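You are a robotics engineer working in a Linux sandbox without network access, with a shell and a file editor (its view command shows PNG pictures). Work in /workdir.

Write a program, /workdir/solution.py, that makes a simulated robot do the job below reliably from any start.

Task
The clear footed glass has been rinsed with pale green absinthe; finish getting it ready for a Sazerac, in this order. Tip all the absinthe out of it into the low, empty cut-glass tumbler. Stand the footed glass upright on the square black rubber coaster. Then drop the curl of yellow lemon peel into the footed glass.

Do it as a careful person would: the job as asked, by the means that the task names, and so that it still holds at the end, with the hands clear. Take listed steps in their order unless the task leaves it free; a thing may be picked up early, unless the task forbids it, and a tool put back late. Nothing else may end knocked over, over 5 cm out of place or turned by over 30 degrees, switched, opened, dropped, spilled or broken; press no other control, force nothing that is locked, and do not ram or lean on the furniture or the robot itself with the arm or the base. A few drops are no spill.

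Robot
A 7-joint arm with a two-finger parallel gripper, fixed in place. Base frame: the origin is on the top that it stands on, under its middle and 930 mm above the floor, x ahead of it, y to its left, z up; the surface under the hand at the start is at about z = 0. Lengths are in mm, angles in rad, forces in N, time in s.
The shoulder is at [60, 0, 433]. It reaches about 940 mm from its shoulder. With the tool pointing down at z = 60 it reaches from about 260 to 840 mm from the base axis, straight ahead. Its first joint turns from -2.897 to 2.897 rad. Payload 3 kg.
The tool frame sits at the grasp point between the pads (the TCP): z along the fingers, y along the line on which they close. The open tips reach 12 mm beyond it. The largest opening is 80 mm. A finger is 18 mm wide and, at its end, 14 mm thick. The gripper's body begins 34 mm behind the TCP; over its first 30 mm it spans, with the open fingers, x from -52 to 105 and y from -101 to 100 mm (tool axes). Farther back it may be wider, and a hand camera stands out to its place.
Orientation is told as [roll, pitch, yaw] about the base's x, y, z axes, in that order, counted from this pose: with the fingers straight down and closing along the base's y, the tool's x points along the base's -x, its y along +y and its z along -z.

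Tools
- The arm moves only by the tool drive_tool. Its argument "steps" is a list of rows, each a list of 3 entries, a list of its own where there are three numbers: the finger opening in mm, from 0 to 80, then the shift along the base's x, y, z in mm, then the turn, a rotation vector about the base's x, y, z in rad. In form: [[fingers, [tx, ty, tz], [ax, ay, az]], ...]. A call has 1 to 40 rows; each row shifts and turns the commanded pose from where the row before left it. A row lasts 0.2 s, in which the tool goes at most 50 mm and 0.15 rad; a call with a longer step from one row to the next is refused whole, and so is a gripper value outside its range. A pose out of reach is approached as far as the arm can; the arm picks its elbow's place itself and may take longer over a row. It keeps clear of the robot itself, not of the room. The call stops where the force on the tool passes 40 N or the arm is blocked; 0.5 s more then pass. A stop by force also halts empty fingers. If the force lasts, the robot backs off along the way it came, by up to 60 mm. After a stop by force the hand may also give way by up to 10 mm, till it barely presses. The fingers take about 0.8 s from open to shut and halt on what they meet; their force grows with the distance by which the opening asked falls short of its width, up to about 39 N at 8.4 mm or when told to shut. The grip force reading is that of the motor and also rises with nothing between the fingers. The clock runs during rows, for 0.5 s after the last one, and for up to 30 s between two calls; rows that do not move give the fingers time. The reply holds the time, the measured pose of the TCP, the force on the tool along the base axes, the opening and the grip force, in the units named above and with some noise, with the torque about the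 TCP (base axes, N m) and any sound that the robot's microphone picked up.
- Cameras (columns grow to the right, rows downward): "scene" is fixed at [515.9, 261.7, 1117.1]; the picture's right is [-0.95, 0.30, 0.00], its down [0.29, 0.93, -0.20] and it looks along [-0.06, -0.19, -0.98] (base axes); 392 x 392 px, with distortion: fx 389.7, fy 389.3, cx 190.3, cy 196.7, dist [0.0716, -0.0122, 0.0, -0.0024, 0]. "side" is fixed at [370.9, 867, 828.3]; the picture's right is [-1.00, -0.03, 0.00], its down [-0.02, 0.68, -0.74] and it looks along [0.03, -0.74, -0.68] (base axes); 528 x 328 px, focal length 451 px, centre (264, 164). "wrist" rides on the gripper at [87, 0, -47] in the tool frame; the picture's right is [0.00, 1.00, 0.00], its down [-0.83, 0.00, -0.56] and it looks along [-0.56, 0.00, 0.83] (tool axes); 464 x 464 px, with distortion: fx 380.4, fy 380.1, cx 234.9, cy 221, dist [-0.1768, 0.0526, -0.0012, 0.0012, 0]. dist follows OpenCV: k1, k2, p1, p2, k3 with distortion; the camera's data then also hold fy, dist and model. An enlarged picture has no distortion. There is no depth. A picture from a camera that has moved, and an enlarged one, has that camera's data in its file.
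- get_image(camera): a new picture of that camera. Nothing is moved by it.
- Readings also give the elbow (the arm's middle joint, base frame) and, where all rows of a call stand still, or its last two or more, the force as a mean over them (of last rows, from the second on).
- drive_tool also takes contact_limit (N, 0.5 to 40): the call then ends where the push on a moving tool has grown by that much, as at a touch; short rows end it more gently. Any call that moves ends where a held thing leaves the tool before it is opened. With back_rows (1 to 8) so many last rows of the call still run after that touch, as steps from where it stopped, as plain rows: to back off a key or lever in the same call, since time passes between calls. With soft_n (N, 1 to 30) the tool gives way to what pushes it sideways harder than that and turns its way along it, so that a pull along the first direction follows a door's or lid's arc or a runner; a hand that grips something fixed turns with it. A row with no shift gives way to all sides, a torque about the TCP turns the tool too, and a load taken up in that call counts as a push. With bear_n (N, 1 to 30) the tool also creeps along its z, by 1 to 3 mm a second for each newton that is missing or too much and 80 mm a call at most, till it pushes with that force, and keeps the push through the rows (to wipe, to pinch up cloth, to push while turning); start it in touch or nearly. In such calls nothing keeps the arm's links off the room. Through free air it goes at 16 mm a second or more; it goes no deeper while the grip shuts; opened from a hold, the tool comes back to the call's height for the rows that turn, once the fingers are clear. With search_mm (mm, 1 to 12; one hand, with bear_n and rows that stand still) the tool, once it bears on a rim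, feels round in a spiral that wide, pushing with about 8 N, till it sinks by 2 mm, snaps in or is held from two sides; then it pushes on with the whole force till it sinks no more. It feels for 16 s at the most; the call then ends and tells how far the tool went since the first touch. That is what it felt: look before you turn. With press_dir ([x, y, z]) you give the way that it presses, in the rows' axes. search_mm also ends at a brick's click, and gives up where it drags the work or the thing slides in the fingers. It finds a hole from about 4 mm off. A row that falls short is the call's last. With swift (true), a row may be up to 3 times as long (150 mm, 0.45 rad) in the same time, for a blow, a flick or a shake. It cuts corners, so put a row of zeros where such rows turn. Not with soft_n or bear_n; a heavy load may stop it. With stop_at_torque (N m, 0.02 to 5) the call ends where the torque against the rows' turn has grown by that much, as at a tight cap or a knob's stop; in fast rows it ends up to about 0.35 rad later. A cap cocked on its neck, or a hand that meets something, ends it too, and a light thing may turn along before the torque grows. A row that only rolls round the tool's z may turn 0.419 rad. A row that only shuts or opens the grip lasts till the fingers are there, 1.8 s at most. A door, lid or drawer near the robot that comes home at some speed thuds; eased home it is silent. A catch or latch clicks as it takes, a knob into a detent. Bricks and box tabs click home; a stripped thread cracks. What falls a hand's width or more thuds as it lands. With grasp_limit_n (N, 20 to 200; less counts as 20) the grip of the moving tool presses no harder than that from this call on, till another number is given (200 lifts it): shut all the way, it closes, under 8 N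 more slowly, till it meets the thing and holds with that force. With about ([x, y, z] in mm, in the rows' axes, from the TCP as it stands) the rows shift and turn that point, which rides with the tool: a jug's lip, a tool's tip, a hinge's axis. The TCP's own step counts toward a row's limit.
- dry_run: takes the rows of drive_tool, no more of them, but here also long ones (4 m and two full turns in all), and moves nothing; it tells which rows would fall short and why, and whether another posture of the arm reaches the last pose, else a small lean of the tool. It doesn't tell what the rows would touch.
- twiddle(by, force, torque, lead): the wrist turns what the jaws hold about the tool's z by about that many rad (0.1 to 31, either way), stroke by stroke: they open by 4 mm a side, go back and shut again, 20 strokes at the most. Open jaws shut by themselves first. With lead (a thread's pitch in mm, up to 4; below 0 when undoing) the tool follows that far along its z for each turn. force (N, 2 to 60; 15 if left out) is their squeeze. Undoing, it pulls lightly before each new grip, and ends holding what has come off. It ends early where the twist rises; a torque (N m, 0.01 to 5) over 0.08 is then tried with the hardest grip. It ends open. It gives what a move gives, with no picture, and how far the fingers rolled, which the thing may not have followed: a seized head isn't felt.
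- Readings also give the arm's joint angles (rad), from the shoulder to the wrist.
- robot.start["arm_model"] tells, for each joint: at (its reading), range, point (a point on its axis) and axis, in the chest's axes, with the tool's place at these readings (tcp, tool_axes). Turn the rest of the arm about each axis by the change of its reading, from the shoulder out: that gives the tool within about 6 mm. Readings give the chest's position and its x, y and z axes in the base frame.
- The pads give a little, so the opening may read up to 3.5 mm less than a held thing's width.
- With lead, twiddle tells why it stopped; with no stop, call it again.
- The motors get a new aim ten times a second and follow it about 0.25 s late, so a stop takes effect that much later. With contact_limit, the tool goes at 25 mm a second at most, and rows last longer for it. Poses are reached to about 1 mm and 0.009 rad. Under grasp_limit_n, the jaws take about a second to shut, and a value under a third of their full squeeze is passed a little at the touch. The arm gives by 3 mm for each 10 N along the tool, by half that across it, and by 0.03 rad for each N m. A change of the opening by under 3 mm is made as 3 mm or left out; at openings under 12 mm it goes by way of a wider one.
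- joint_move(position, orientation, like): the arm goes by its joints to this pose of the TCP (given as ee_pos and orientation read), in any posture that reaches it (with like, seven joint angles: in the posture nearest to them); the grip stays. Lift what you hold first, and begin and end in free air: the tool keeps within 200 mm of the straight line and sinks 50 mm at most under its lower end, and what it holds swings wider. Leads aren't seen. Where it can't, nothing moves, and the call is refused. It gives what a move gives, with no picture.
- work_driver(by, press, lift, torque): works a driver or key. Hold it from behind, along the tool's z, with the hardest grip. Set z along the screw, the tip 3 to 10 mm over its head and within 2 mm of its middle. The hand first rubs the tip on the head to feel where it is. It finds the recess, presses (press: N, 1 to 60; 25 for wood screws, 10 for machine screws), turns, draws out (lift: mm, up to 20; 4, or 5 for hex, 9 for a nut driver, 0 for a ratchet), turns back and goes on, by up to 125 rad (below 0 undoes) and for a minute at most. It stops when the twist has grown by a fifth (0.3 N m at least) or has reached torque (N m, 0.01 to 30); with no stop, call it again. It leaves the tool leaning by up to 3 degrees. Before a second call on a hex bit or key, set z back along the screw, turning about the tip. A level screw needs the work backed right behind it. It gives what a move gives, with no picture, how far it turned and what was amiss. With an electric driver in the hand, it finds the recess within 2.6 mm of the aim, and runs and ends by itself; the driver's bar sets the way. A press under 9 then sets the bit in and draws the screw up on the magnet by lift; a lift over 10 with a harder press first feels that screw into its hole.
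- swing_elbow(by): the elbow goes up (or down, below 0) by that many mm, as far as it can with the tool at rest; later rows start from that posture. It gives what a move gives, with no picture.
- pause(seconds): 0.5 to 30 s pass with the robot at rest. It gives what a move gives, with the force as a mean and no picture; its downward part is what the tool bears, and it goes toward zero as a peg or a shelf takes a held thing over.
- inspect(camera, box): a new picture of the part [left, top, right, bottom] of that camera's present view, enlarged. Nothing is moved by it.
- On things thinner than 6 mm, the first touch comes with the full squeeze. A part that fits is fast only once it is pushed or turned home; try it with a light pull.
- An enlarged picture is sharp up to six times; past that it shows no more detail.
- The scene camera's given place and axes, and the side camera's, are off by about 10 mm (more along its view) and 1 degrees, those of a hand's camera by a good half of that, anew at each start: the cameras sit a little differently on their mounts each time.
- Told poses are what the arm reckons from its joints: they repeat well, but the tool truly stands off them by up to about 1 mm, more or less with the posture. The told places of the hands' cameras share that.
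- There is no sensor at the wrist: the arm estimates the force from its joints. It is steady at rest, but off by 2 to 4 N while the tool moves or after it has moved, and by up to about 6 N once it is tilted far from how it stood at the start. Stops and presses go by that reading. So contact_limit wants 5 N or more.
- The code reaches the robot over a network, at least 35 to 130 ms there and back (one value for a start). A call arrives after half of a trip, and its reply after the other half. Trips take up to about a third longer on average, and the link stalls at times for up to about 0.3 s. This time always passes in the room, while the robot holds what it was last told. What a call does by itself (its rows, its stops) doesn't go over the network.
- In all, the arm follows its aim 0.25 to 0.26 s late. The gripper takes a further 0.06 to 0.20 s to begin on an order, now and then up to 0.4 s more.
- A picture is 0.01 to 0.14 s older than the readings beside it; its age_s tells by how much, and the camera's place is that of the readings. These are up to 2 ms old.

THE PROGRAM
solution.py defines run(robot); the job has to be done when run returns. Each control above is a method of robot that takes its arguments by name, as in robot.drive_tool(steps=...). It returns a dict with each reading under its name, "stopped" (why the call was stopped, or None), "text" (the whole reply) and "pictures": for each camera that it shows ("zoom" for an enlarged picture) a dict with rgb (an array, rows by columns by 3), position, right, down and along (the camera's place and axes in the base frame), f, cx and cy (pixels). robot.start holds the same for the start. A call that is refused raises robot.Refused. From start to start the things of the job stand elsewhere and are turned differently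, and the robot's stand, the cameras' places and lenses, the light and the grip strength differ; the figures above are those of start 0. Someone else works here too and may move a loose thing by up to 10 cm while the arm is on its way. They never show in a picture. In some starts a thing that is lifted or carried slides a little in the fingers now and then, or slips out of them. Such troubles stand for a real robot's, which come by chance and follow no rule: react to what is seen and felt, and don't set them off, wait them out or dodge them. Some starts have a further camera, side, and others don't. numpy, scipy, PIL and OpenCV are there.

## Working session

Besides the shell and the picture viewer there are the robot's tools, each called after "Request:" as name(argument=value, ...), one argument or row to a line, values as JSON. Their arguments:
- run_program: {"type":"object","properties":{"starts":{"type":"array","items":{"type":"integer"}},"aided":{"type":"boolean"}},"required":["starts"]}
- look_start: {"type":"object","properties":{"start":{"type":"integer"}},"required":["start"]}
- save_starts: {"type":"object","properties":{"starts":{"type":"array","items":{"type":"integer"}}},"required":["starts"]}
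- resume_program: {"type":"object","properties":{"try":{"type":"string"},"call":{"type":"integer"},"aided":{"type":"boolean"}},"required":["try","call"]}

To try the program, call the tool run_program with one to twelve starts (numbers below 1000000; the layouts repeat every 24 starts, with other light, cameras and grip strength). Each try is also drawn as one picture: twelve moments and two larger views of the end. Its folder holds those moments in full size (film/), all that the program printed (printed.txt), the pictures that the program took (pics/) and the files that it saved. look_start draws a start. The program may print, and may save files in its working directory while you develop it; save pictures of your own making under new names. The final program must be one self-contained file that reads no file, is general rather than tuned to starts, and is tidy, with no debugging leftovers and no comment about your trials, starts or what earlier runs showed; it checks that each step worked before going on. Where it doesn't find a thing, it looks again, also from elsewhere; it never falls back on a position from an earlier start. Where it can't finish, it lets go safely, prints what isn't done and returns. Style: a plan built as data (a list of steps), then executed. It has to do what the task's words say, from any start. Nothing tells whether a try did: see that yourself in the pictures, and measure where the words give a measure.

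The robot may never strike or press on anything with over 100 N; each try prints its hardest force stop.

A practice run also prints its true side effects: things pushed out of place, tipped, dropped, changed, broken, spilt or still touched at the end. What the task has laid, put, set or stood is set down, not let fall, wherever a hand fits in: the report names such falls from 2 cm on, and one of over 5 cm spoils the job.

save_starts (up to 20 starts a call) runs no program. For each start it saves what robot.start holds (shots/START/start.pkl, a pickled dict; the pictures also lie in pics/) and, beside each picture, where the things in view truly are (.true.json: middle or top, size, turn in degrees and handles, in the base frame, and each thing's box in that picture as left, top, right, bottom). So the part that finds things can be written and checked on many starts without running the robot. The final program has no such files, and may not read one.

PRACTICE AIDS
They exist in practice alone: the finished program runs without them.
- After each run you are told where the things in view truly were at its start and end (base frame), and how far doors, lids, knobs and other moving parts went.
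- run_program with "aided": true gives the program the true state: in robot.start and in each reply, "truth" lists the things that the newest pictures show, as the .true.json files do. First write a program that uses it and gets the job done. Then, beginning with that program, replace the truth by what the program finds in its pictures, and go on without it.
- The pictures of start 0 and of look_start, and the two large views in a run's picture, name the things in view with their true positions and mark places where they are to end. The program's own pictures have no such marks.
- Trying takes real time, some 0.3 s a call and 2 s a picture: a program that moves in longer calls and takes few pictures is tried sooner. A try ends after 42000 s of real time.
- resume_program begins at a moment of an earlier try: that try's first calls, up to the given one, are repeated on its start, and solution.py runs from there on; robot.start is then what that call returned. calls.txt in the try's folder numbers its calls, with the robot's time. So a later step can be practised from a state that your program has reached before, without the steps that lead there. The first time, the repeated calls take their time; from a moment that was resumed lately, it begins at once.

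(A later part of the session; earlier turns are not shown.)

```bash
cd /workdir; cat dev/plan.py
```

```text
from arm import *

# ---------------------------------------------------------------- paths

GLASS_HEIGHT, GRIP_HEIGHT = 116.0, 76.0
GLASS_PROFILE = [(0, 34), (52, 31), (85, 35), (GLASS_HEIGHT, GLASS.radius)]  # height, radius
BOWL_WIDTHS = [(22, 24), (30, 40), (40, 53), (50, 59.5), (76, 67.3), (GLASS_HEIGHT, 75.8)]  # height, width
STAND_OFF = 55.0
HOVER_HEIGHT = 110.0
CARRY_HEIGHT = 175.0
# Tilt of the glass, how far forward of sideways it tilts, how far its lip is short of the tumbler's middle, and the lip's height.
POUR_PROFILE = np.array([(0, 80, 66, GLASS_HEIGHT + CARRY_HEIGHT), (8, 80, 65, 240), (18, 80, 64, 200), (29, 80, 63, 168),
                         (40, 80, 62, 145), (42, 66, 47, 139), (46, 52, 32, 132), (51, 39, 21, 126), (57, 29, 15, 120),
                         (64, 25, 12, 116), (70, 25, 11, 113), (78, 25, 9, 109), (86, 25, 7, 106), (95, 25, 5, 104),
                         (105, 25, 2, 104), (115, 25, 0, 106)], float)
PEEK = 4  # at this row no liquid leaves yet, and the hand's camera sees the tumbler over the rim
PEEL_OPENING = 52.0
PEEL_GRIPS = (12.0, 8.0, 5.0)  # a pinch that didn't hold is followed by a closer one
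DROP_HEIGHT = GLASS.top + 19
LOOK_HEIGHT = 440.0
NO_WAY = 1000.0
SLACKS = (0, 8, 16)  # by how much the padded shapes may overlap things, where there is no roomier way

# A leg is a path of tool poses, the spheres that ride with the tool on it, and the things that these may touch.
Leg = namedtuple("Leg", "path load touching")
# A stage offers ways, one in each row, with a handicap each; `legs` makes the legs for start poses and ways.
Stage = namedtuple("Stage", "ways handicap legs")


def options(*ranges):
    """All combinations of the ranges' values, one in each row."""
    return np.array(list(itertools.product(*ranges)), float)


def glass_grip(height=GRIP_HEIGHT):
    """The tool as seen from the middle of the glass's foot, when it holds the bowl at this height."""
    return shift([-5.5, 0, height]) @ POINTING_LEVEL


def glass_spheres(grip):
    """The fingers and points on the glass that they hold, in the tool frame."""
    angle = np.radians(np.arange(0, 360, 40))
    points = np.concatenate([vector(r * np.cos(angle), r * np.sin(angle), z) for z, r in GLASS_PROFILE])
    return np.r_[finger_spheres(70), np.c_[carried(np.linalg.inv(grip), points), np.zeros(len(points))]]


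def raised(pose, by):
    return shift(vector(0, 0, by)) @ pose


def backed(pose, by):
    return pose @ shift(vector(0, 0, -np.asarray(by)))


def facing(pose):
    """The direction in which a pose's x axis points, in degrees."""
    return np.degrees(np.arctan2(pose[..., 1, 0], pose[..., 0, 0]))


def upright(xy, z, direction):
    return shift(vector(xy[..., 0], xy[..., 1], z)) @ about(Z, direction)


def carry_path(glass, goal, swing):
    """The upright glass's way round the shoulder to a goal, on which it turns by about `swing` more than its bearing."""
    ends = [place_of(glass)[..., None, :], place_of(goal)[..., None, :]]
    share = np.linspace(0, 1, 13)
    angle = (1 - share) * bearing(ends[0]) + share * bearing(ends[1])
    radius = sum(w * np.linalg.norm((end - SHOULDER)[..., :2], axis=-1) for w, end in zip((1 - share, share), ends))
    xy = SHOULDER[:2] + radius[..., None] * np.stack([np.cos(np.radians(angle)), np.sin(np.radians(angle))], -1)
    total = swing + angle[..., -1] - angle[..., 0]
    total = total + (facing(goal) - facing(glass) - total + 180) % 360 - 180
    across = upright(xy, CARRY_HEIGHT, facing(glass)[..., None] + share * total[..., None])
    return chain(line(glass, across[..., 0, :, :], 2), across[..., 1:, :, :])


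def swung(glass, xy, swing):
    """The direction that the glass faces at xy after a carry with this swing."""
    return facing(glass) + bearing(xy) - bearing(place_of(glass)) + swing


def pick_legs(grasp):
    """To the hover before the glass, down, in, and up with the glass."""
    ready, fingers = backed(grasp, STAND_OFF), finger_spheres(80)
    hover = raised(backed(ready, 25), HOVER_HEIGHT)
    return [Leg(hover[..., None, :, :], fingers, ()), Leg(line(hover, ready, 4), fingers, ()),
            Leg(line(ready, grasp, 2), fingers, (GLASS,)), Leg(line(grasp, raised(grasp, CARRY_HEIGHT), 4), fingers, (GLASS,))]


def pick_stage(xy, level):
    ways = options(np.arange(0, 360, 10))
    return Stage(ways, np.zeros(len(ways)), lambda _, way: pick_legs(upright(xy, level, way[..., 0]) @ glass_grip()))


def tipping(xy, direction, side):
    """Poses of the glass as it leans forward and then tips to one side, with its lip over the mouth of the tumbler at xy."""
    tilt, skew, short, lip = POUR_PROFILE.T
    direction, side = np.asarray(direction)[..., None], np.asarray(side)[..., None]
    return (upright(xy, lip, direction - side * skew) @ shift(vector(0, -side * short, 0)) @ about(X, -side * tilt)
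            @ shift(vector(0, -side * GLASS.radius, -GLASS_HEIGHT)) @ about(Z, side * skew))


def pour_stage(grip, xy):
    def legs(pose, way):
        glass, load = pose @ np.linalg.inv(grip), glass_spheres(grip)
        tipped = tipping(xy, swung(glass, xy, way[..., 0]), way[..., 1])
        return [Leg(carry_path(glass, tipped[..., 0, :, :], way[..., 0]) @ grip, load, (GLASS,)),
                Leg(tipped[..., 1:, :, :] @ grip, load, (GLASS,)), Leg(tipped[..., -2::-2, :, :] @ grip, load, (GLASS,))]

    ways = options(np.arange(-200, 201, 20), (-1, 1))
    return Stage(ways, np.abs(ways[:, 0]) / 500, legs)


def set_down_legs(glass, grip):
    """Down till the glass stands in this pose, away from it with open fingers, and up."""
    away = glass @ shift([-STAND_OFF, 0, 0]) @ grip
    return [Leg(line(raised(glass, CARRY_HEIGHT), glass, 4) @ grip, finger_spheres(70), (GLASS,)),
            Leg(line(glass @ grip, away, 2), finger_spheres(80), (GLASS,)),
            Leg(line(away, raised(away, HOVER_HEIGHT), 3), finger_spheres(80), (GLASS,))]


def place_stage(grip, xy, level):
    def legs(pose, way):
        glass = pose @ np.linalg.inv(grip)
        standing = upright(xy, level, swung(glass, xy, way[..., 0]))
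        return [Leg(carry_path(glass, standing, way[..., 0]) @ grip, glass_spheres(grip), (GLASS,))] + set_down_legs(standing, grip)

    ways = options(np.arange(-200, 201, 8))
    return Stage(ways, np.abs(ways[:, 0]) / 150, legs)


def leaning(xy, z, direction, tilt):
    """The tool pointing down at a point, or leaning with its camera on top."""
    return upright(xy, z, direction) @ POINTING_DOWN @ about(Y, tilt)


def pinch_pose(xy, way):
    """The tool at the peel, its fingertips just clear of the counter."""
    direction, tilt = way[..., 0], way[..., 1]
    return leaning(xy, 2.5 + 12 * np.cos(np.radians(tilt)) + 8.5 * np.sin(np.radians(tilt)), direction, tilt)


def pinch_legs(pinch):
    """To the hover over the peel, near to it, onto it, and back."""
    hover, near, fingers = backed(pinch, 150), backed(pinch, 50), finger_spheres(PEEL_OPENING)
    return [Leg(hover[..., None, :, :], fingers, ()), Leg(line(hover, near, 3), fingers, ()),
            Leg(line(near, pinch, 2), fingers, (PEEL, COASTER)), Leg(line(pinch, hover, 3), fingers, (PEEL, COASTER))]


def pinch_stage(xy, across):
    ways = options(across + np.arange(0, 360, 10), (0, 15, 30, 42, 52))
    handicap = ways[:, 1] / 40 + 1.5 * np.cos(np.radians(ways[:, 0] - across)) ** 2
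    return Stage(ways, handicap, lambda _, way: pinch_legs(pinch_pose(xy, way)))


def drop_legs(drop):
    """To the hover over the glass, down to its rim, and back."""
    hover = raised(drop, 100)
    return [Leg(hover[..., None, :, :], finger_spheres(40), (PEEL,)), Leg(line(hover, drop, 3), finger_spheres(40), (PEEL,)),
            Leg(line(drop, hover, 2), finger_spheres(40), (PEEL,))]


def drop_stage(xy):
    ways = options(np.arange(0, 360, 15), (0, 15, 30))
    return Stage(ways, ways[:, 1] / 30, lambda _, way: drop_legs(leaning(xy, DROP_HEIGHT, way[..., 0], way[..., 1])))


def look_pose(xy, aside, spin):
    """The tool, high over everything, with its camera looking at xy from one side."""
    frame = upright(SHOULDER, LOOK_HEIGHT, bearing(xy))
    eye = carried(frame, [[np.clip(np.linalg.norm(xy - SHOULDER[:2]) - 90, 300, 500), aside, 0]])[0]
    along = np.r_[xy, 40] - eye
    along -= frame[:3, 0] * min(along @ frame[:3, 0] + 40, 0)
    camera = Rot.align_vectors([along / np.linalg.norm(along), (frame @ about(Z, spin))[:3, 0]], [Z, Y], [np.inf, 1])[0]
    return shift(eye) @ turn(camera.as_rotvec()) @ np.linalg.inv(CAMERA_ON_TOOL)


def best_of(cost, groups, count):
    """The cheapest drivable entries, the best one of each group only."""
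    order = np.argsort(cost)
    order = order[cost[order] < NO_WAY]
    _, firsts = np.unique(groups[order], axis=0, return_index=True)
    return order[np.sort(firsts)][:count]


class Planner:
    """Rates and picks ways for the arm: lower is better, and NO_WAY or more can't be driven."""

    def __init__(self, arm, room):
        self.arm, self.room, self.slack = arm, room, 0

    def gap(self, joints, load, touching=()):
        centres, radii = self.arm.spheres(joints, load)
        gaps = self.room.gaps(centres, radii, touching)
        body = len(radii) - len(load)
        above = 2 * (centres[..., :body, 2] - radii[:body])
        return np.minimum(gaps.min(-1), above.min(-1))

    def strain(self, joints, load, touching=()):
        """The cost of postures: nearness to things and to joint limits, and an elbow that is low or far back."""
        gap = self.gap(joints, load, touching)
        spare = np.minimum(joints - self.arm.low, self.arm.high - joints).min(-1)
        elbow = self.arm.elbow(joints)
        cost = 10 * np.exp(-np.maximum(gap, -20) / 14) + 5 * np.exp(-spare / 0.12)
        cost += (np.maximum(600 - elbow[..., 2], 0) / 200) ** 2 + (np.maximum(-0.3 - joints[..., 1], 0) / 0.3) ** 2
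        return cost + NO_WAY * ((gap < -self.slack) | (spare < 0.04))

    def rate(self, joints, legs):
        """The cost of driving the legs from these postures, and the postures at the end."""
        cost, joints = np.zeros(len(joints)), joints.copy()
        for leg in legs:
            live = cost < NO_WAY
            if live.any():
                postures, miss = self.arm.track(joints[live], np.broadcast_to(leg.path, live.shape + leg.path.shape[-3:])[live])
                travel = np.abs(np.diff(postures, axis=1, prepend=joints[live, None])).max(-1)
                part = 0.15 * travel.sum(1) + NO_WAY * ((miss > 1.5) | (travel.max(1) > 0.7))
                part[part < NO_WAY] += self.strain(postures[part < NO_WAY], leg.load, leg.touching).max(1, initial=0)
                cost[live] += part
                joints[live] = postures[:, -1]
        return cost, joints

    def postures(self, poses):
        """Postures that reach the poses, with the elbow and wrist in several places, and which pose each reaches."""
        seeds = options(range(len(poses)), (-0.9, -0.45, 0, 0.45, 0.9), (-2, 0, 2))
        index, swivel, wrist = seeds[:, 0].astype(int), seeds[:, 1], seeds[:, 2]
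        goal = poses[index]
        joints = np.tile([0, 0.5, 0, 2.2, 0, 1.3, 0], (len(seeds), 1))
        joints[:, 0], joints[:, 2], joints[:, 4] = np.radians(bearing(place_of(backed(goal, 200)))) + swivel, -swivel, wrist
        seeded = self.arm.pose(joints)
        joints[:, 6] = (np.sum(seeded[:, :3, 2] * turn_between(seeded, goal), -1) + 3.9) % (2 * np.pi) - 3.9
        joints, miss = self.arm.solve(np.clip(joints, self.arm.low, self.arm.high), goal, 25)
        keep = best_of(miss + NO_WAY * (miss > 0.5), np.c_[index, np.round(joints / 0.4)], len(joints))
        return joints[keep], index[keep]

    def roomiest(self, search, *arguments):
        """What a search finds with the least slack."""
        for self.slack in SLACKS:
            found = search(*arguments)
            if found:
                break
        return found

    def routes(self, stages, joints=None):
        """Start postures and ways for the first stage from which all stages can be driven, the best first.

        With no joints given, the arm may start in any posture at the first stage's first pose."""
        first = stages[0]
        if joints is None:
            starts, ways = self.postures(first.legs(None, first.ways)[0].path[:, 0])
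        else:
            starts, ways = np.tile(joints, (len(first.ways), 1)), np.arange(len(first.ways))
        cost, ends = self.rate(starts, first.legs(self.arm.pose(starts), first.ways[ways]))
        cost, origin = cost + first.handicap[ways], np.arange(len(starts))
        for stage in stages[1:]:
            kept = best_of(cost, np.round(ends[:, [0, 2, 4, 6]] / 0.45), 24)
            if not len(kept):
                return []
            before, way = options(kept, range(len(stage.ways))).astype(int).T
            more, ends = self.rate(ends[before], stage.legs(self.arm.pose(ends[before]), stage.ways[way]))
            cost, origin = cost[before] + more + stage.handicap[way], origin[before]
        return [(starts[k], first.ways[ways[k]], c) for k, c in zip(origin[best_of(cost, origin, 6)], cost[best_of(cost, origin, 6)])]

    def transits(self, start, goal, load, touching):
        """Joint paths between two postures, straight or by way of two others, the best first."""
        noise = np.random.default_rng(0).normal(0, 1, (240, 2, 7)) * np.linspace(0, 0.5, 240)[:, None, None]
        noise[..., 1] -= np.abs(noise[..., 0])
        vias = np.clip(start + np.array([[0.25], [0.75]]) * (goal - start) + noise, self.arm.low + 0.1, self.arm.high - 0.1)
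        corners = np.concatenate([np.tile(start, (240, 1, 1)), vias, np.tile(goal, (240, 1, 1))], 1)
        steps = np.diff(corners, axis=1)
        fine = (corners[:, :3, None] + steps[:, :, None] * np.linspace(0.1, 1, 10)[:, None]).reshape(240, -1, 7)
        strain = self.strain(fine, load, touching)
        cost = strain.max(1) + 2 * strain.mean(1) + np.linalg.norm(steps, axis=-1).sum(1)
        cost += 6 * np.exp(-self.gap(fine[:, 3:-4], load, touching).min(1) / 35)
        return [corners[k] if k else corners[0, ::3] for k in np.argsort(cost)[:5] if strain[k].max() < NO_WAY]
```

```bash
cd /workdir; cat runs/017_start43/log.txt | cut -c1-200 | head -120; echo; cat dev/t3.py dev/t7.py dev/t8.py dev/rec.py dev/logged.py dev/show.py dev/faults.py
```

```text
0 start  0.0 [184.0, 508.0, 386.0] 80.0 0.1 [0.0, 0.0, 0.0]   G=[378, 175, 58, 0] T=[531, 90, 42, 0] C=[273, 344, 2, 0] P=[169, 200, 13, 0] M=[387, 474, 75, 0]
SEEN footed glass [368.09 171.39] 0.0
SEEN mixing glass [379.03 465.73] 0.0
SEEN tumbler [517.7  84.8] 0.0
SEEN coaster [263.89 338.81] 0.0
18 joint_move survey/look_at 12.3 [426.0, 395.0, 431.0] 80.0 0.2 [-1.8, 1.7, 1.3]  
19 joint_move survey/look_at 14.6 [543.0, 181.0, 487.0] 80.0 0.1 [-1.5, 1.4, -0.4]  
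20 joint_move survey/look_at 15.8 [474.0, 101.0, 368.0] 80.0 0.1 [1.3, 1.7, -0.6]  
23 joint_move survey/look_at 17.4 [504.0, 34.0, 404.0] 80.0 0.0 [-0.4, 2.2, 2.0]  
24 joint_move survey/look_at 19.9 [474.0, 122.0, 461.0] 80.0 0.1 [0.6, 2.9, -0.5]  
25 joint_move survey/look_at 21.0 [371.0, 146.0, 363.0] 80.0 0.1 [1.8, 1.2, -0.5]  
28 joint_move survey/look_at 22.7 [427.0, 227.0, 428.0] 80.0 0.1 [-1.0, 2.0, -0.4]  
29 joint_move survey/look_at 24.1 [314.0, 387.0, 447.0] 80.0 0.1 [-0.7, 1.9, 1.6]  
30 joint_move survey/look_at 25.4 [337.0, 446.0, 368.0] 80.0 0.1 [-2.0, 2.4, 1.2]  
33 joint_move survey/look_at 27.4 [242.0, 457.0, 556.0] 80.0 0.1 [-2.0, 1.3, 0.2]  
34 joint_move survey/look_at 28.6 [359.0, 365.0, 534.0] 80.0 0.1 [-2.8, -0.1, -0.1]  
35 joint_move survey/look_at 30.1 [263.0, 292.0, 368.0] 80.0 0.1 [-1.2, 2.8, -0.1]  
SEEN tumbler [531.74  89.67] 0.0
SEEN footed glass [377.   175.31] 0.0
SEEN mixing glass [386.23 474.34] 0.0
SEEN coaster [273.08 344.12] 0.0
72 joint_move search/look_at 40.9 [384.0, 222.0, 399.0] 80.0 0.0 [-1.2, 1.4, -1.0]  
73 joint_move search/look_at 42.1 [448.0, 135.0, 451.0] 80.0 0.1 [0.2, 3.5, 0.4]  
74 joint_move search/look_at 43.9 [381.0, 84.0, 359.0] 80.0 0.1 [2.4, 3.1, -2.3]  
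SEEN lemon peel [178.87 191.59] -16.379835
ROUTE 0 (array([ 0.07,  0.59, -0.4 ,  2.65,  1.46,  1.78, -0.09]), array([80.]), np.float64(7.464155614460923))
78 drive_tool take_glass 52.0 [381.0, 84.0, 359.0] 80.0 0.0 [2.3, 3.2, -2.5]  
79 joint_move take_glass 53.6 [350.0, 73.0, 293.0] 80.0 0.1 [2.0, 1.2, 0.9]  
80 joint_move take_glass 55.0 [324.0, 104.0, 274.0] 80.0 0.1 [0.1, 0.7, -0.4]  
81 joint_move take_glass 56.4 [361.0, 116.0, 269.0] 80.0 0.0 [-2.5, 2.8, -0.7]  
82 joint_move take_glass 57.7 [362.0, 91.0, 186.0] 80.0 0.1 [-1.1, 1.8, -0.4]  
SEEN footed glass [378.33 173.54] 0.0
84 drive_tool take_glass 63.2 [368.0, 113.0, 75.0] 80.0 0.0 [-0.6, 4.7, 1.9]  
READY [378.98 177.23  -1.6 ] 0.8000330662989354
86 drive_tool take_glass 66.5 [379.0, 172.0, 76.0] 80.0 0.0 [-0.4, 1.2, -1.5]  
87 drive_tool take_glass 67.9 [378.0, 172.0, 76.0] 68.8 26.8 [-1.2, 1.1, -1.5]  
88 drive_tool take_glass 71.7 [378.0, 172.0, 251.0] 68.8 26.3 [-2.6, 2.8, -5.1]   G=[378, 175, 233, 0]
HEIGHT 76.0
SEEN mixing glass [386.94 473.52] 0.0
SEEN tumbler [531.06  88.9 ] 0.0
ROUTE 0 (array([ 0.08,  0.28, -0.18,  2.79,  1.65,  1.62,  0.08]), array([20.,  1.]), np.float64(5.449775245500731))
91 drive_tool carry_to_tumbler 76.0 [534.0, -20.0, 251.0] 68.8 26.7 [-1.4, 3.8, -3.0]   G=[534, -17, 233, 0]
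HEIGHT 76.0
92 drive_tool tip_glass 80.2 [535.0, -32.0, 143.0] 68.8 26.8 [-2.3, 4.2, -2.4]   G=[536, -41, 127, 39]
HEIGHT 76.0
SEEN tumbler [532.82  91.55] 0.0
94 drive_tool tip_glass 88.9 [550.0, 74.0, 157.0] 68.0 24.0 [-2.6, 2.9, -1.6]   G=[566, 67, 161, 109]
95 drive_tool tip_glass 89.9 [546.0, 77.0, 160.0] 68.0 23.9 [-3.7, 3.7, -2.4]   G=[561, 71, 165, 114]
96 pause tip_glass 93.4 [546.0, 77.0, 160.0] 68.0 23.8 [-3.5, 3.5, -2.4]  
97 drive_tool tip_glass 99.8 [535.0, -31.0, 143.0] 65.8 24.6 [-2.2, 2.5, -1.3]   G=[535, -32, 132, 35]
POOL 0.0
99 drive_tool check_empty 102.8 [534.0, -20.0, 251.0] 65.0 22.0 [-0.7, 3.2, -2.6]   G=[535, -14, 245, 3]
SEEN mixing glass [386.78 473.42] 0.0
SEEN coaster [272.76 344.25] 0.0
ROUTE 0 (array([-0.15,  0.61, -0.36,  2.15,  1.36,  1.87,  0.35]), array([-24.]), np.float64(4.208235293724211))
102 drive_tool stand_glass/carry_glass 108.9 [276.0, 339.0, 238.0] 65.0 30.6 [-1.0, 2.1, -1.5]   G=[273, 344, 233, 3]
104 drive_tool stand_glass/set_glass_down 115.6 [276.0, 339.0, 90.0] 65.0 30.6 [0.1, 2.6, -0.6]   G=[273, 345, 85, 3]
105 drive_tool stand_glass/set_glass_down 118.9 [276.0, 340.0, 69.0] 65.0 30.6 [-0.1, 2.9, -2.1] stopped in row 14: the force on the tool changed by as much as was ask  G=[273, 345, 64, 2]
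TOUCH [273.25 344.44   5.77]
106 drive_tool set_glass_down/release_glass 119.9 [276.0, 340.0, 69.0] 80.0 0.1 [0.0, 2.8, -1.3]   G=[272, 347, 62, 0]
107 drive_tool set_glass_down/release_glass 122.8 [301.0, 290.0, 69.0] 80.0 0.0 [-0.8, 2.7, -0.9]  
108 drive_tool set_glass_down/release_glass 125.0 [301.0, 290.0, 179.0] 80.0 0.1 [-0.6, 3.9, 0.8]  
109 joint_move view_glass/look_at 126.5 [313.0, 295.0, 222.0] 80.0 0.0 [-1.8, 3.1, 0.1]  
110 joint_move view_glass/look_at 128.0 [213.0, 348.0, 325.0] 80.0 0.1 [1.4, 1.6, -0.5]  
111 joint_move view_glass/look_at 129.3 [232.0, 323.0, 368.0] 80.0 0.0 [-1.3, 1.0, -1.8]  
SEEN footed glass [272.52 347.7 ] 0.0
UNDER [273.52 344.7 ] 0.47326258 [272.52 347.7 ]
ROUTE 0 (array([ 1.5 ,  0.59, -0.95,  2.63,  1.06,  1.2 , -0.17]), array([-16.38,  42.  ]), np.float64(5.575715691764169))
116 drive_tool take_peel 132.9 [232.0, 323.0, 368.0] 52.0 0.0 [-0.9, 1.0, -1.9]  
117 joint_move take_peel 134.7 [330.0, 287.0, 316.0] 52.0 0.1 [1.0, 2.9, 0.9]  
118 joint_move take_peel 136.2 [360.0, 256.0, 214.0] 52.0 0.1 [-0.3, -0.3, 1.4]  
119 joint_move take_peel 137.4 [276.0, 163.0, 129.0] 52.0 0.1 [-0.6, 1.9, -0.7]  
SEEN lemon peel [170.66 199.35] -43.257893
Setback in the step 'drop the lemon peel into the footed glass': the lemon peel has been moved.
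SEEN mixing glass [387.01 473.49] 0.0
ROUTE 0 (array([ 1.55,  0.59, -0.95,  2.62,  1.06,  1.21, -0.17]), array([-13.26,  42.  ]), np.float64(5.627276403541762))
123 drive_tool take_peel 138.9 [276.0, 163.0, 129.0] 52.0 0.0 [-0.5, 1.5, -1.1]  
124 joint_move take_peel 140.1 [268.0, 177.0, 129.0] 52.0 0.0 [0.7, 2.2, -0.2]  
SEEN lemon peel [170.15 199.03] -42.381622
126 drive_tool take_peel 145.0 [202.0, 190.0, 54.0] 52.0 0.2 [0.8, 0.7, -0.5]  
SEEN lemon peel [170.03 200.63] -35.20302
128 drive_tool take_peel 147.8 [170.0, 200.0, 17.0] 52.0 0.1 [1.6, 2.5, 0.2]  
129 drive_tool take_peel 149.8 [170.0, 200.0, 17.0] 10.4 1.3 [2.0, 2.4, 0.1]   P=[167, 200, 28, 0]
130 drive_tool take_peel 154.2 [269.0, 177.0, 129.0] 10.4 1.3 [-0.6, 2.6, 0.8]   P=[266, 176, 139, 0]
HELD 0.7991111111111111
ROUTE 0 (array([-0.42,  0.47,  1.41,  2.49, -0.59,  0.96,  0.42]), array([60., 15.]), np.float64(4.3978978735283185))
FAULT slip
132 drive_tool drop_peel 155.7 [269.0, 177.0, 129.0] 50.4 0.0 [-0.7, 2.7, 0.7]   P=[309, 149, 8, 0]
133 drive_tool drop_peel 157.5 [269.0, 177.0, 128.0] 12.4 0.1 [-0.8, 2.7, 1.0]   P=[309, 147, 7, 0]
134 joint_move drop_peel 159.3 [280.0, 226.0, 163.0] 12.4 0.0 [1.9, 1.2, 0.4]  
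135 joint_move drop_peel 160.7 [347.0, 263.0, 242.0] 12.4 0.0 [1.6, -0.3, -0.6]  
136 joint_move drop_peel 162.3 [338.0, 281.0, 217.0] 12.4 0.0 [-1.5, -1.0, -0.2]  
137 joint_move drop_peel 163.9 [338.0, 326.0, 234.0] 12.4 0.0 [-1.0, 1.7, -0.8]  
138 joint_move drop_peel 165.3 [273.0, 348.0, 239.0] 12.4 0.2 [-1.3, 2.5, -0.4]  
SEEN footed glass [272.6 348.4] 0.0
140 drive_tool drop_peel 170.2 [272.0, 348.0, 138.0] 12.4 0.1 [-0.4, 1.3, 1.9]  
HELD 0.0
Setback in the step 'drop the lemon peel into the footed glass': the lemon peel has slipped out of the fingers.
HELD 0.0
143 drive_tool recover 173.8 [273.0, 348.0, 238.0] 12.4 0.1 [0.0, 2.0, -2.8]  
144 joint_move search/look_at 175.7 [362.0, 278.0, 226.0] 12.4 0.1 [-1.0, 1.0, 0.4]  
145 joint_move search/look_at 177.2 [366.0, 290.0, 289.0] 12.4 0.2 [-0.7, 2.7, -1.5]  
146 joint_move search/look_at 178.6 [345.0, 318.0, 382.0] 12.4 0.0 [-0.2, 0.8, -1.7]  
147 joint_move search/look_at 180.0 [236.0, 273.0, 356.0] 12.4 0.1 [-1.7, 1.2, -1.9]  
SEEN lemon peel [307.63 147.13] 78.51974
SEEN mixing glass [386.77 473.35] 0.0
ROUTE 0 (array([ 1.44,  0.64, -1.05,  2.49,  0.93,  1.12, -0.21]), array([348.52,  30.  ]), np.float64(1.3927037111075826))
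152 drive_tool take_peel 182.2 [236.0, 273.0, 356.0] 52.4 0.1 [-1.2, 0.7, -1.6]  
153 joint_move take_peel 183.8 [241.0, 280.0, 279.0] 52.4 0.1 [0.8, 1.7, 0.5]  
154 joint_move take_peel 185.6 [322.0, 227.0, 188.0] 52.4 0.1 [-0.3, 2.2, 1.8]  
155 joint_move take_peel 186.8 [381.0, 132.0, 147.0] 52.4 0.0 [0.6, 2.1, -0.9]  
SEEN lemon peel [309.51 147.3 ] 84.09547
157 drive_tool take_peel 191.6 [334.0, 142.0, 61.0] 52.4 0.0 [1.1, 1.9, -0.2]  
SEEN lemon peel [308.4 148. ] -62.48125
159 drive_tool take_peel 194.5 [309.0, 148.0, 18.0] 52.4 0.1 [-1.0, 1.7, 0.0]  
160 drive_tool take_peel 196.6 [309.0, 148.0, 18.0] 6.8 3.0 [-0.6, 2.6, 4.9]  
161 drive_tool take_peel 200.4 [381.0, 132.0, 146.0] 6.6 1.4 [-0.5, 2.2, -0.8]   P=[381, 132, 135, 0]
HELD 0.06505555555555556
ROUTE 0 (array([-0.42,  0.48,  1.41,  2.48, -0.59,  0.96,  0.42]), array([60., 15.]), np.float64(4.394280321163633))
163 joint_move drop_peel 202.6 [383.0, 184.0, 167.0] 6.6 1.1 [2.6, 0.3, 0.9]   P=[382, 186, 157, 0]

import sys; sys.path.insert(0,'/workdir/dev')
import plan as V; from plan import *; from rec import runs
held=[];garn=[]
for s,D in runs(sys.argv[1],V):
    for c in D['calls']:
        if c['pic'] is None or c['cam']!='wrist': continue
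        tool=shift(c['ee_pos'])@turn(Rot.from_euler('xyz',c['orientation']).as_rotvec())@POINTING_DOWN
        w=c['who']
        if 'holds_peel' in w:
            y,z=np.meshgrid(np.arange(-25,25,0.3),np.arange(-25,25,0.3))
            im=c['pic'].sample(carried(tool,vector(8,y,z)))[0].clip(0,255).astype(np.uint8); cv2.putText(im,f"{s}",(2,12),0,.45,(0,255,255)); held.append(im)
        if 'check_garnish' in w and c['name']=='inspect' and 'G' in c['T']:
            im=c['pic'].sample(Grid(c['T']['G']['centre'],50,0.6).points(58))[0].clip(0,255).astype(np.uint8); cv2.putText(im,f"{s}",(2,12),0,.45,(0,255,255)); garn.append(im)
ims=held+garn
ims=[cv2.resize(i,(167,167)) for i in ims]
while len(ims)%9: ims.append(ims[0]*0)
cv2.imwrite('/workdir/pics/m.png',np.vstack([np.hstack(ims[i:i+9]) for i in range(0,len(ims),9)])[...,::-1])
import sys; sys.path.insert(0,'/workdir/dev')
import body as V; from body import *; from rec import runs
ims=[]
for s,D in runs(sys.argv[1],V):
    n={'wrist':0,'scene':0}
    for c in D['calls']:
        if c['pic'] is None or c['name']!='inspect' or 'P' not in c['T']: continue
        P=np.array(c['T']['P']['centre']); P0=np.array([t for t in D['calls'][0]['truth'] if t['name']=='lemon peel'][0]['centre'])
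        if P[2]>20 or apart(P,P0)<10 or not c['pic'].project(P)[1]: continue
        n[c['cam']]+=1
        if n[c['cam']]>(7 if c['cam']=='wrist' else 2): continue
        im=c['pic'].sample(Grid(P,33,0.4).points(10))[0].clip(0,255).astype(np.uint8); cv2.putText(im,f"{s} {c['i']} {c['cam']}",(2,12),0,.45,(0,255,255)); ims.append(im)
while len(ims)%9: ims.append(ims[0]*0)
cv2.imwrite('/workdir/pics/m.png',np.vstack([np.hstack(ims[i:i+9]) for i in range(0,len(ims),9)])[...,::-1])
import sys; sys.path.insert(0,'/workdir/dev')
import body as V; from body import *; from rec import runs
for s,D in runs(sys.argv[1],V):
    out=[]; fp=[]; pl=Planner(Arm(D['calls'][0]),Room()); k=0; g=[]
    for c in D['calls']:
        if c['pic'] is None or 'P' not in c['T']: continue
        P=np.array(c['T']['P']['centre']); p=c['pic']; w=c['who']
        tool=shift(c['ee_pos'])@turn(Rot.from_euler('xyz',c['orientation']).as_rotvec())@POINTING_DOWN
        if 'holds_peel' in w:
            y,z=np.meshgrid(np.arange(-10, 10, 0.2), np.arange(-22, 14, 0.2)); g.append(('held' if P[2]>60 else 'NONE')+'%.2f'%share_of(p,carried(tool,vector(8,y,z)),peel_coloured))
        if c['name']!='inspect': continue
        if ('check_garnish' in w or 'check_standing' in w): g.append(('garn' if P[2]>35 else 'EMPTY')+'%.3f'%share_of(p,Grid(c['T']['G']['centre'],26,0.5).points(58),peel_coloured))
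        k+=1
        if k>130: break
        p.hide(*pl.arm.spheres(np.array(c['joint angles']),finger_spheres(c['grip_width'])))
        n=p.rgb.shape[0]; corners=p.on_level(np.array([[0,0],[n,n],[0,n],[n,0]]),13)[:,:2]; mid=p.on_level(np.array([n/2,n/2]),13)[:2]
        if apart(mid,SHOULDER)>1300: continue
        F=peel_patches(p,mid,min(np.abs(corners-mid).max(),250))
        px,ins=p.project(P[None]+[[0,0,0],[22,22,0],[-22,22,0],[22,-22,0],[-22,-22,0]]); vis=ins.all() and P[2]<20 and p.sample(P[None,None]+np.zeros((2,2,3)))[1].all() and apart(P,mid)<230
        hit=[i for i in F if apart(i[0],P)<20]
        if vis: out.append(f"{c['cam'][0]}"+(f"{c['i']}MISS" if not hit else '%.0f@%.0f'%(apart(hit[0][0],P),hit[0][1]%180)))
        fp+=[f"FP {c['cam'][0]}{c['i']}:{i[0].round()}" for i in F if apart(i[0],P)>=20 and (P[2]<20 or apart(i[0],P)>45)]
    print(s,*out[:24],*fp[:12],*g)
"""Recorded runs as lists of calls with Picture objects and the truth known at each call."""
import sys; sys.path.insert(0,'/workdir/dev')
import glob,pickle,numpy as np
np.set_printoptions(precision=1,suppress=True,linewidth=170)
NAMES={'footed glass':'G','cut-glass tumbler':'T','rubber coaster':'C','lemon peel':'P','mixing glass':'M'}
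def runs(pat,V):
    for f in sorted(glob.glob('/workdir/runs/'+pat),key=lambda f:(int(f.split('start')[1]),f)):
        try: D=pickle.load(open(f+'/d.pkl','rb'))
        except FileNotFoundError: continue
        T={}; state={}
        for i,c in enumerate(D['calls']):
            T={**T,**{NAMES[t['name']]:t for t in c.get('truth',[]) if t['name'] in NAMES}}; c['T']=T; c['i']=i
            if 'ee_pos' in c: state={k:c[k] for k in('ee_pos','orientation','grip_width','finger_force','joint angles')}
            c.update(state); cam=c['args'].get('camera'); c['cam']=cam
            c['pic']=V.Picture(list(c['pictures'].values())[0],D['mounts'][cam]) if cam else None
        yield int(f.split('start')[1]),D
"""Development wrapper: runs job.run and logs every call, with the truth where the run is aided."""
import sys, pickle, time, traceback, re, os
import numpy as np
NAMES={'footed glass':'G','cut-glass tumbler':'T','rubber coaster':'C','lemon peel':'P','mixing glass':'M'}
class Spy:
    def __init__(s,robot): s.r=robot; s.start=robot.start; s.Refused=robot.Refused; s.calls=[]; s.known={}; s.job=None; s.note(robot.start,'start',{})
    def __getattr__(s,name):
        def call(**k):
            r=getattr(s.r,name)(**k); s.note(r,name,k); return r
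        return call
    def note(s,r,name,k):
        who=[f.name for f in traceback.extract_stack() if f.filename.endswith(('job.py','solution.py')) and f.name not in('run','<lambda>','carry_out','<genexpr>')]
        pics={c:p for c,p in r.get('pictures',{}).items()}
        s.calls.append(dict(name=name,args=k,who=who,**{**r,'pictures':pics}))
        tr=''
        for t in r.get('truth',[]):
            n=NAMES.get(t['name'])
            if n:
                v=np.r_[t['centre'],t.get('tilt',0)]
                if n not in s.known or np.abs(v-s.known[n]).max()>1.5: tr+=f" {n}={v.round().astype(int).tolist()}"; s.known[n]=v
        if 'ee_pos' in r and name not in('get_image','inspect') or tr:
            print(len(s.calls)-1,name,'/'.join(who[-2:]),r.get('time'),np.round(r.get('ee_pos',[])).tolist(),r.get('grip_width'),r.get('finger_force'),r.get('contact_force'),(r.get('stopped') or '')[:70],tr,flush=True)
def logged(module,robot):
    np.set_printoptions(precision=2,suppress=True,linewidth=170)
    out=sys.stdout; sys.stdout=open('log.txt','w'); spy=Spy(robot); t=time.process_time(); jobs=[]
    init=module.Job.__init__
    def keep(self,r): init(self,r); jobs.append(self)
    module.Job.__init__=keep
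    try: module.run(spy)
    except Exception: traceback.print_exc(file=sys.stdout); print(traceback.format_exc()[-400:],file=out)
    finally:
        j=jobs[0]; print('cpu',time.process_time()-t,{k.name:v for k,v in j.places.items()}); sys.stdout.flush()
        pickle.dump(dict(calls=spy.calls,mounts=j.eyes.mounts,heights=None if j.room.field is None else ((j.room.field<0).sum(-1)*6).astype(np.int16),grid=j.room.grid and (j.room.grid.corner,j.room.grid.cell)),open('d.pkl','wb'))
        sys.stdout=out
        for l in open('log.txt'):
            if re.match(r'Setback|Not done',l): print(l.strip().replace('Setback in the step','')[:170])
"""python3 dev/show.py run from to [size] [gamma]: montage of the pictures of those calls"""
import sys,pickle,cv2,numpy as np,glob
D=pickle.load(open(glob.glob(f'/workdir/runs/{sys.argv[1]}')[0]+'/d.pkl','rb')); a,b=int(sys.argv[2]),int(sys.argv[3]); n=int(sys.argv[4]) if len(sys.argv)>4 else 300; g=float(sys.argv[5]) if len(sys.argv)>5 else .75
ims=[]
for i,c in enumerate(D['calls']):
    if a<=i<=b:
        for k,p in c['pictures'].items():
            im=cv2.resize((255*(p['rgb']/255)**g).astype(np.uint8),(n,n),interpolation=cv2.INTER_AREA); cv2.putText(im,f"{i} {c['args'].get('camera')} {c['who'][0][:14]}",(3,14),0,.45,(0,255,255)); ims.append(im)
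w=min(len(ims),1500//n)
while len(ims)%w: ims.append(ims[0]*0)
cv2.imwrite('/workdir/pics/m.png',np.vstack([np.hstack(ims[i:i+w]) for i in range(0,len(ims),w)])[...,::-1])
"""Development only: wrong beliefs and a let-go peel, to exercise the recovery code."""
import numpy as np
def inject(m,kinds):
    J=m.Job; fired=set()
    def once(k):
        if k in kinds and k not in fired: fired.add(k); return True
    def fake(job,thing,dist):
        true=job.places[thing].copy(); rng=np.random.default_rng(int(abs(true[0])*10))
        for _ in range(200):
            a=rng.uniform(0,6.3); xy=true+dist*np.array([np.cos(a),np.sin(a)])
            if all(m.apart(xy,o)>110 for t,o in job.places.items() if t is not thing) and job.room.clutter_distance(np.r_[xy,30][None])[0]>70 and m.stand_distance(np.r_[xy,80])>60 and 300<np.hypot(*xy)<760:
                job.places[thing]=xy; print('FAULT',thing.name,true,'believed',xy); return
        print('FAULT none',thing.name)
    take,glance,travel=J.take_glass,J.glance,m.Hand.travel
    def take_glass(job):
        if once('glass'): fake(job,m.GLASS,kinds['glass'])
        return take(job)
    def glance2(job,thing):
        r=glance(job,thing)
        if once(thing.name): fake(job,thing,kinds[thing.name])
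        return r
    def travel2(hand,*a,**k):
        if hand.opening==12 and once('slip'):
            print('FAULT slip'); hand.robot.drive_tool(steps=[[50,[0,0,0],[0,0,0]]]); hand.reading=hand.robot.drive_tool(steps=[[12,[0,0,0],[0,0,0]]])
        return travel(hand,*a,**k)
    J.glance=glance2; m.Hand.travel=travel2
    m.POUR=m.POUR._replace(actions=(take_glass,)+m.POUR.actions[1:]); m.PLAN[1]=m.POUR
```

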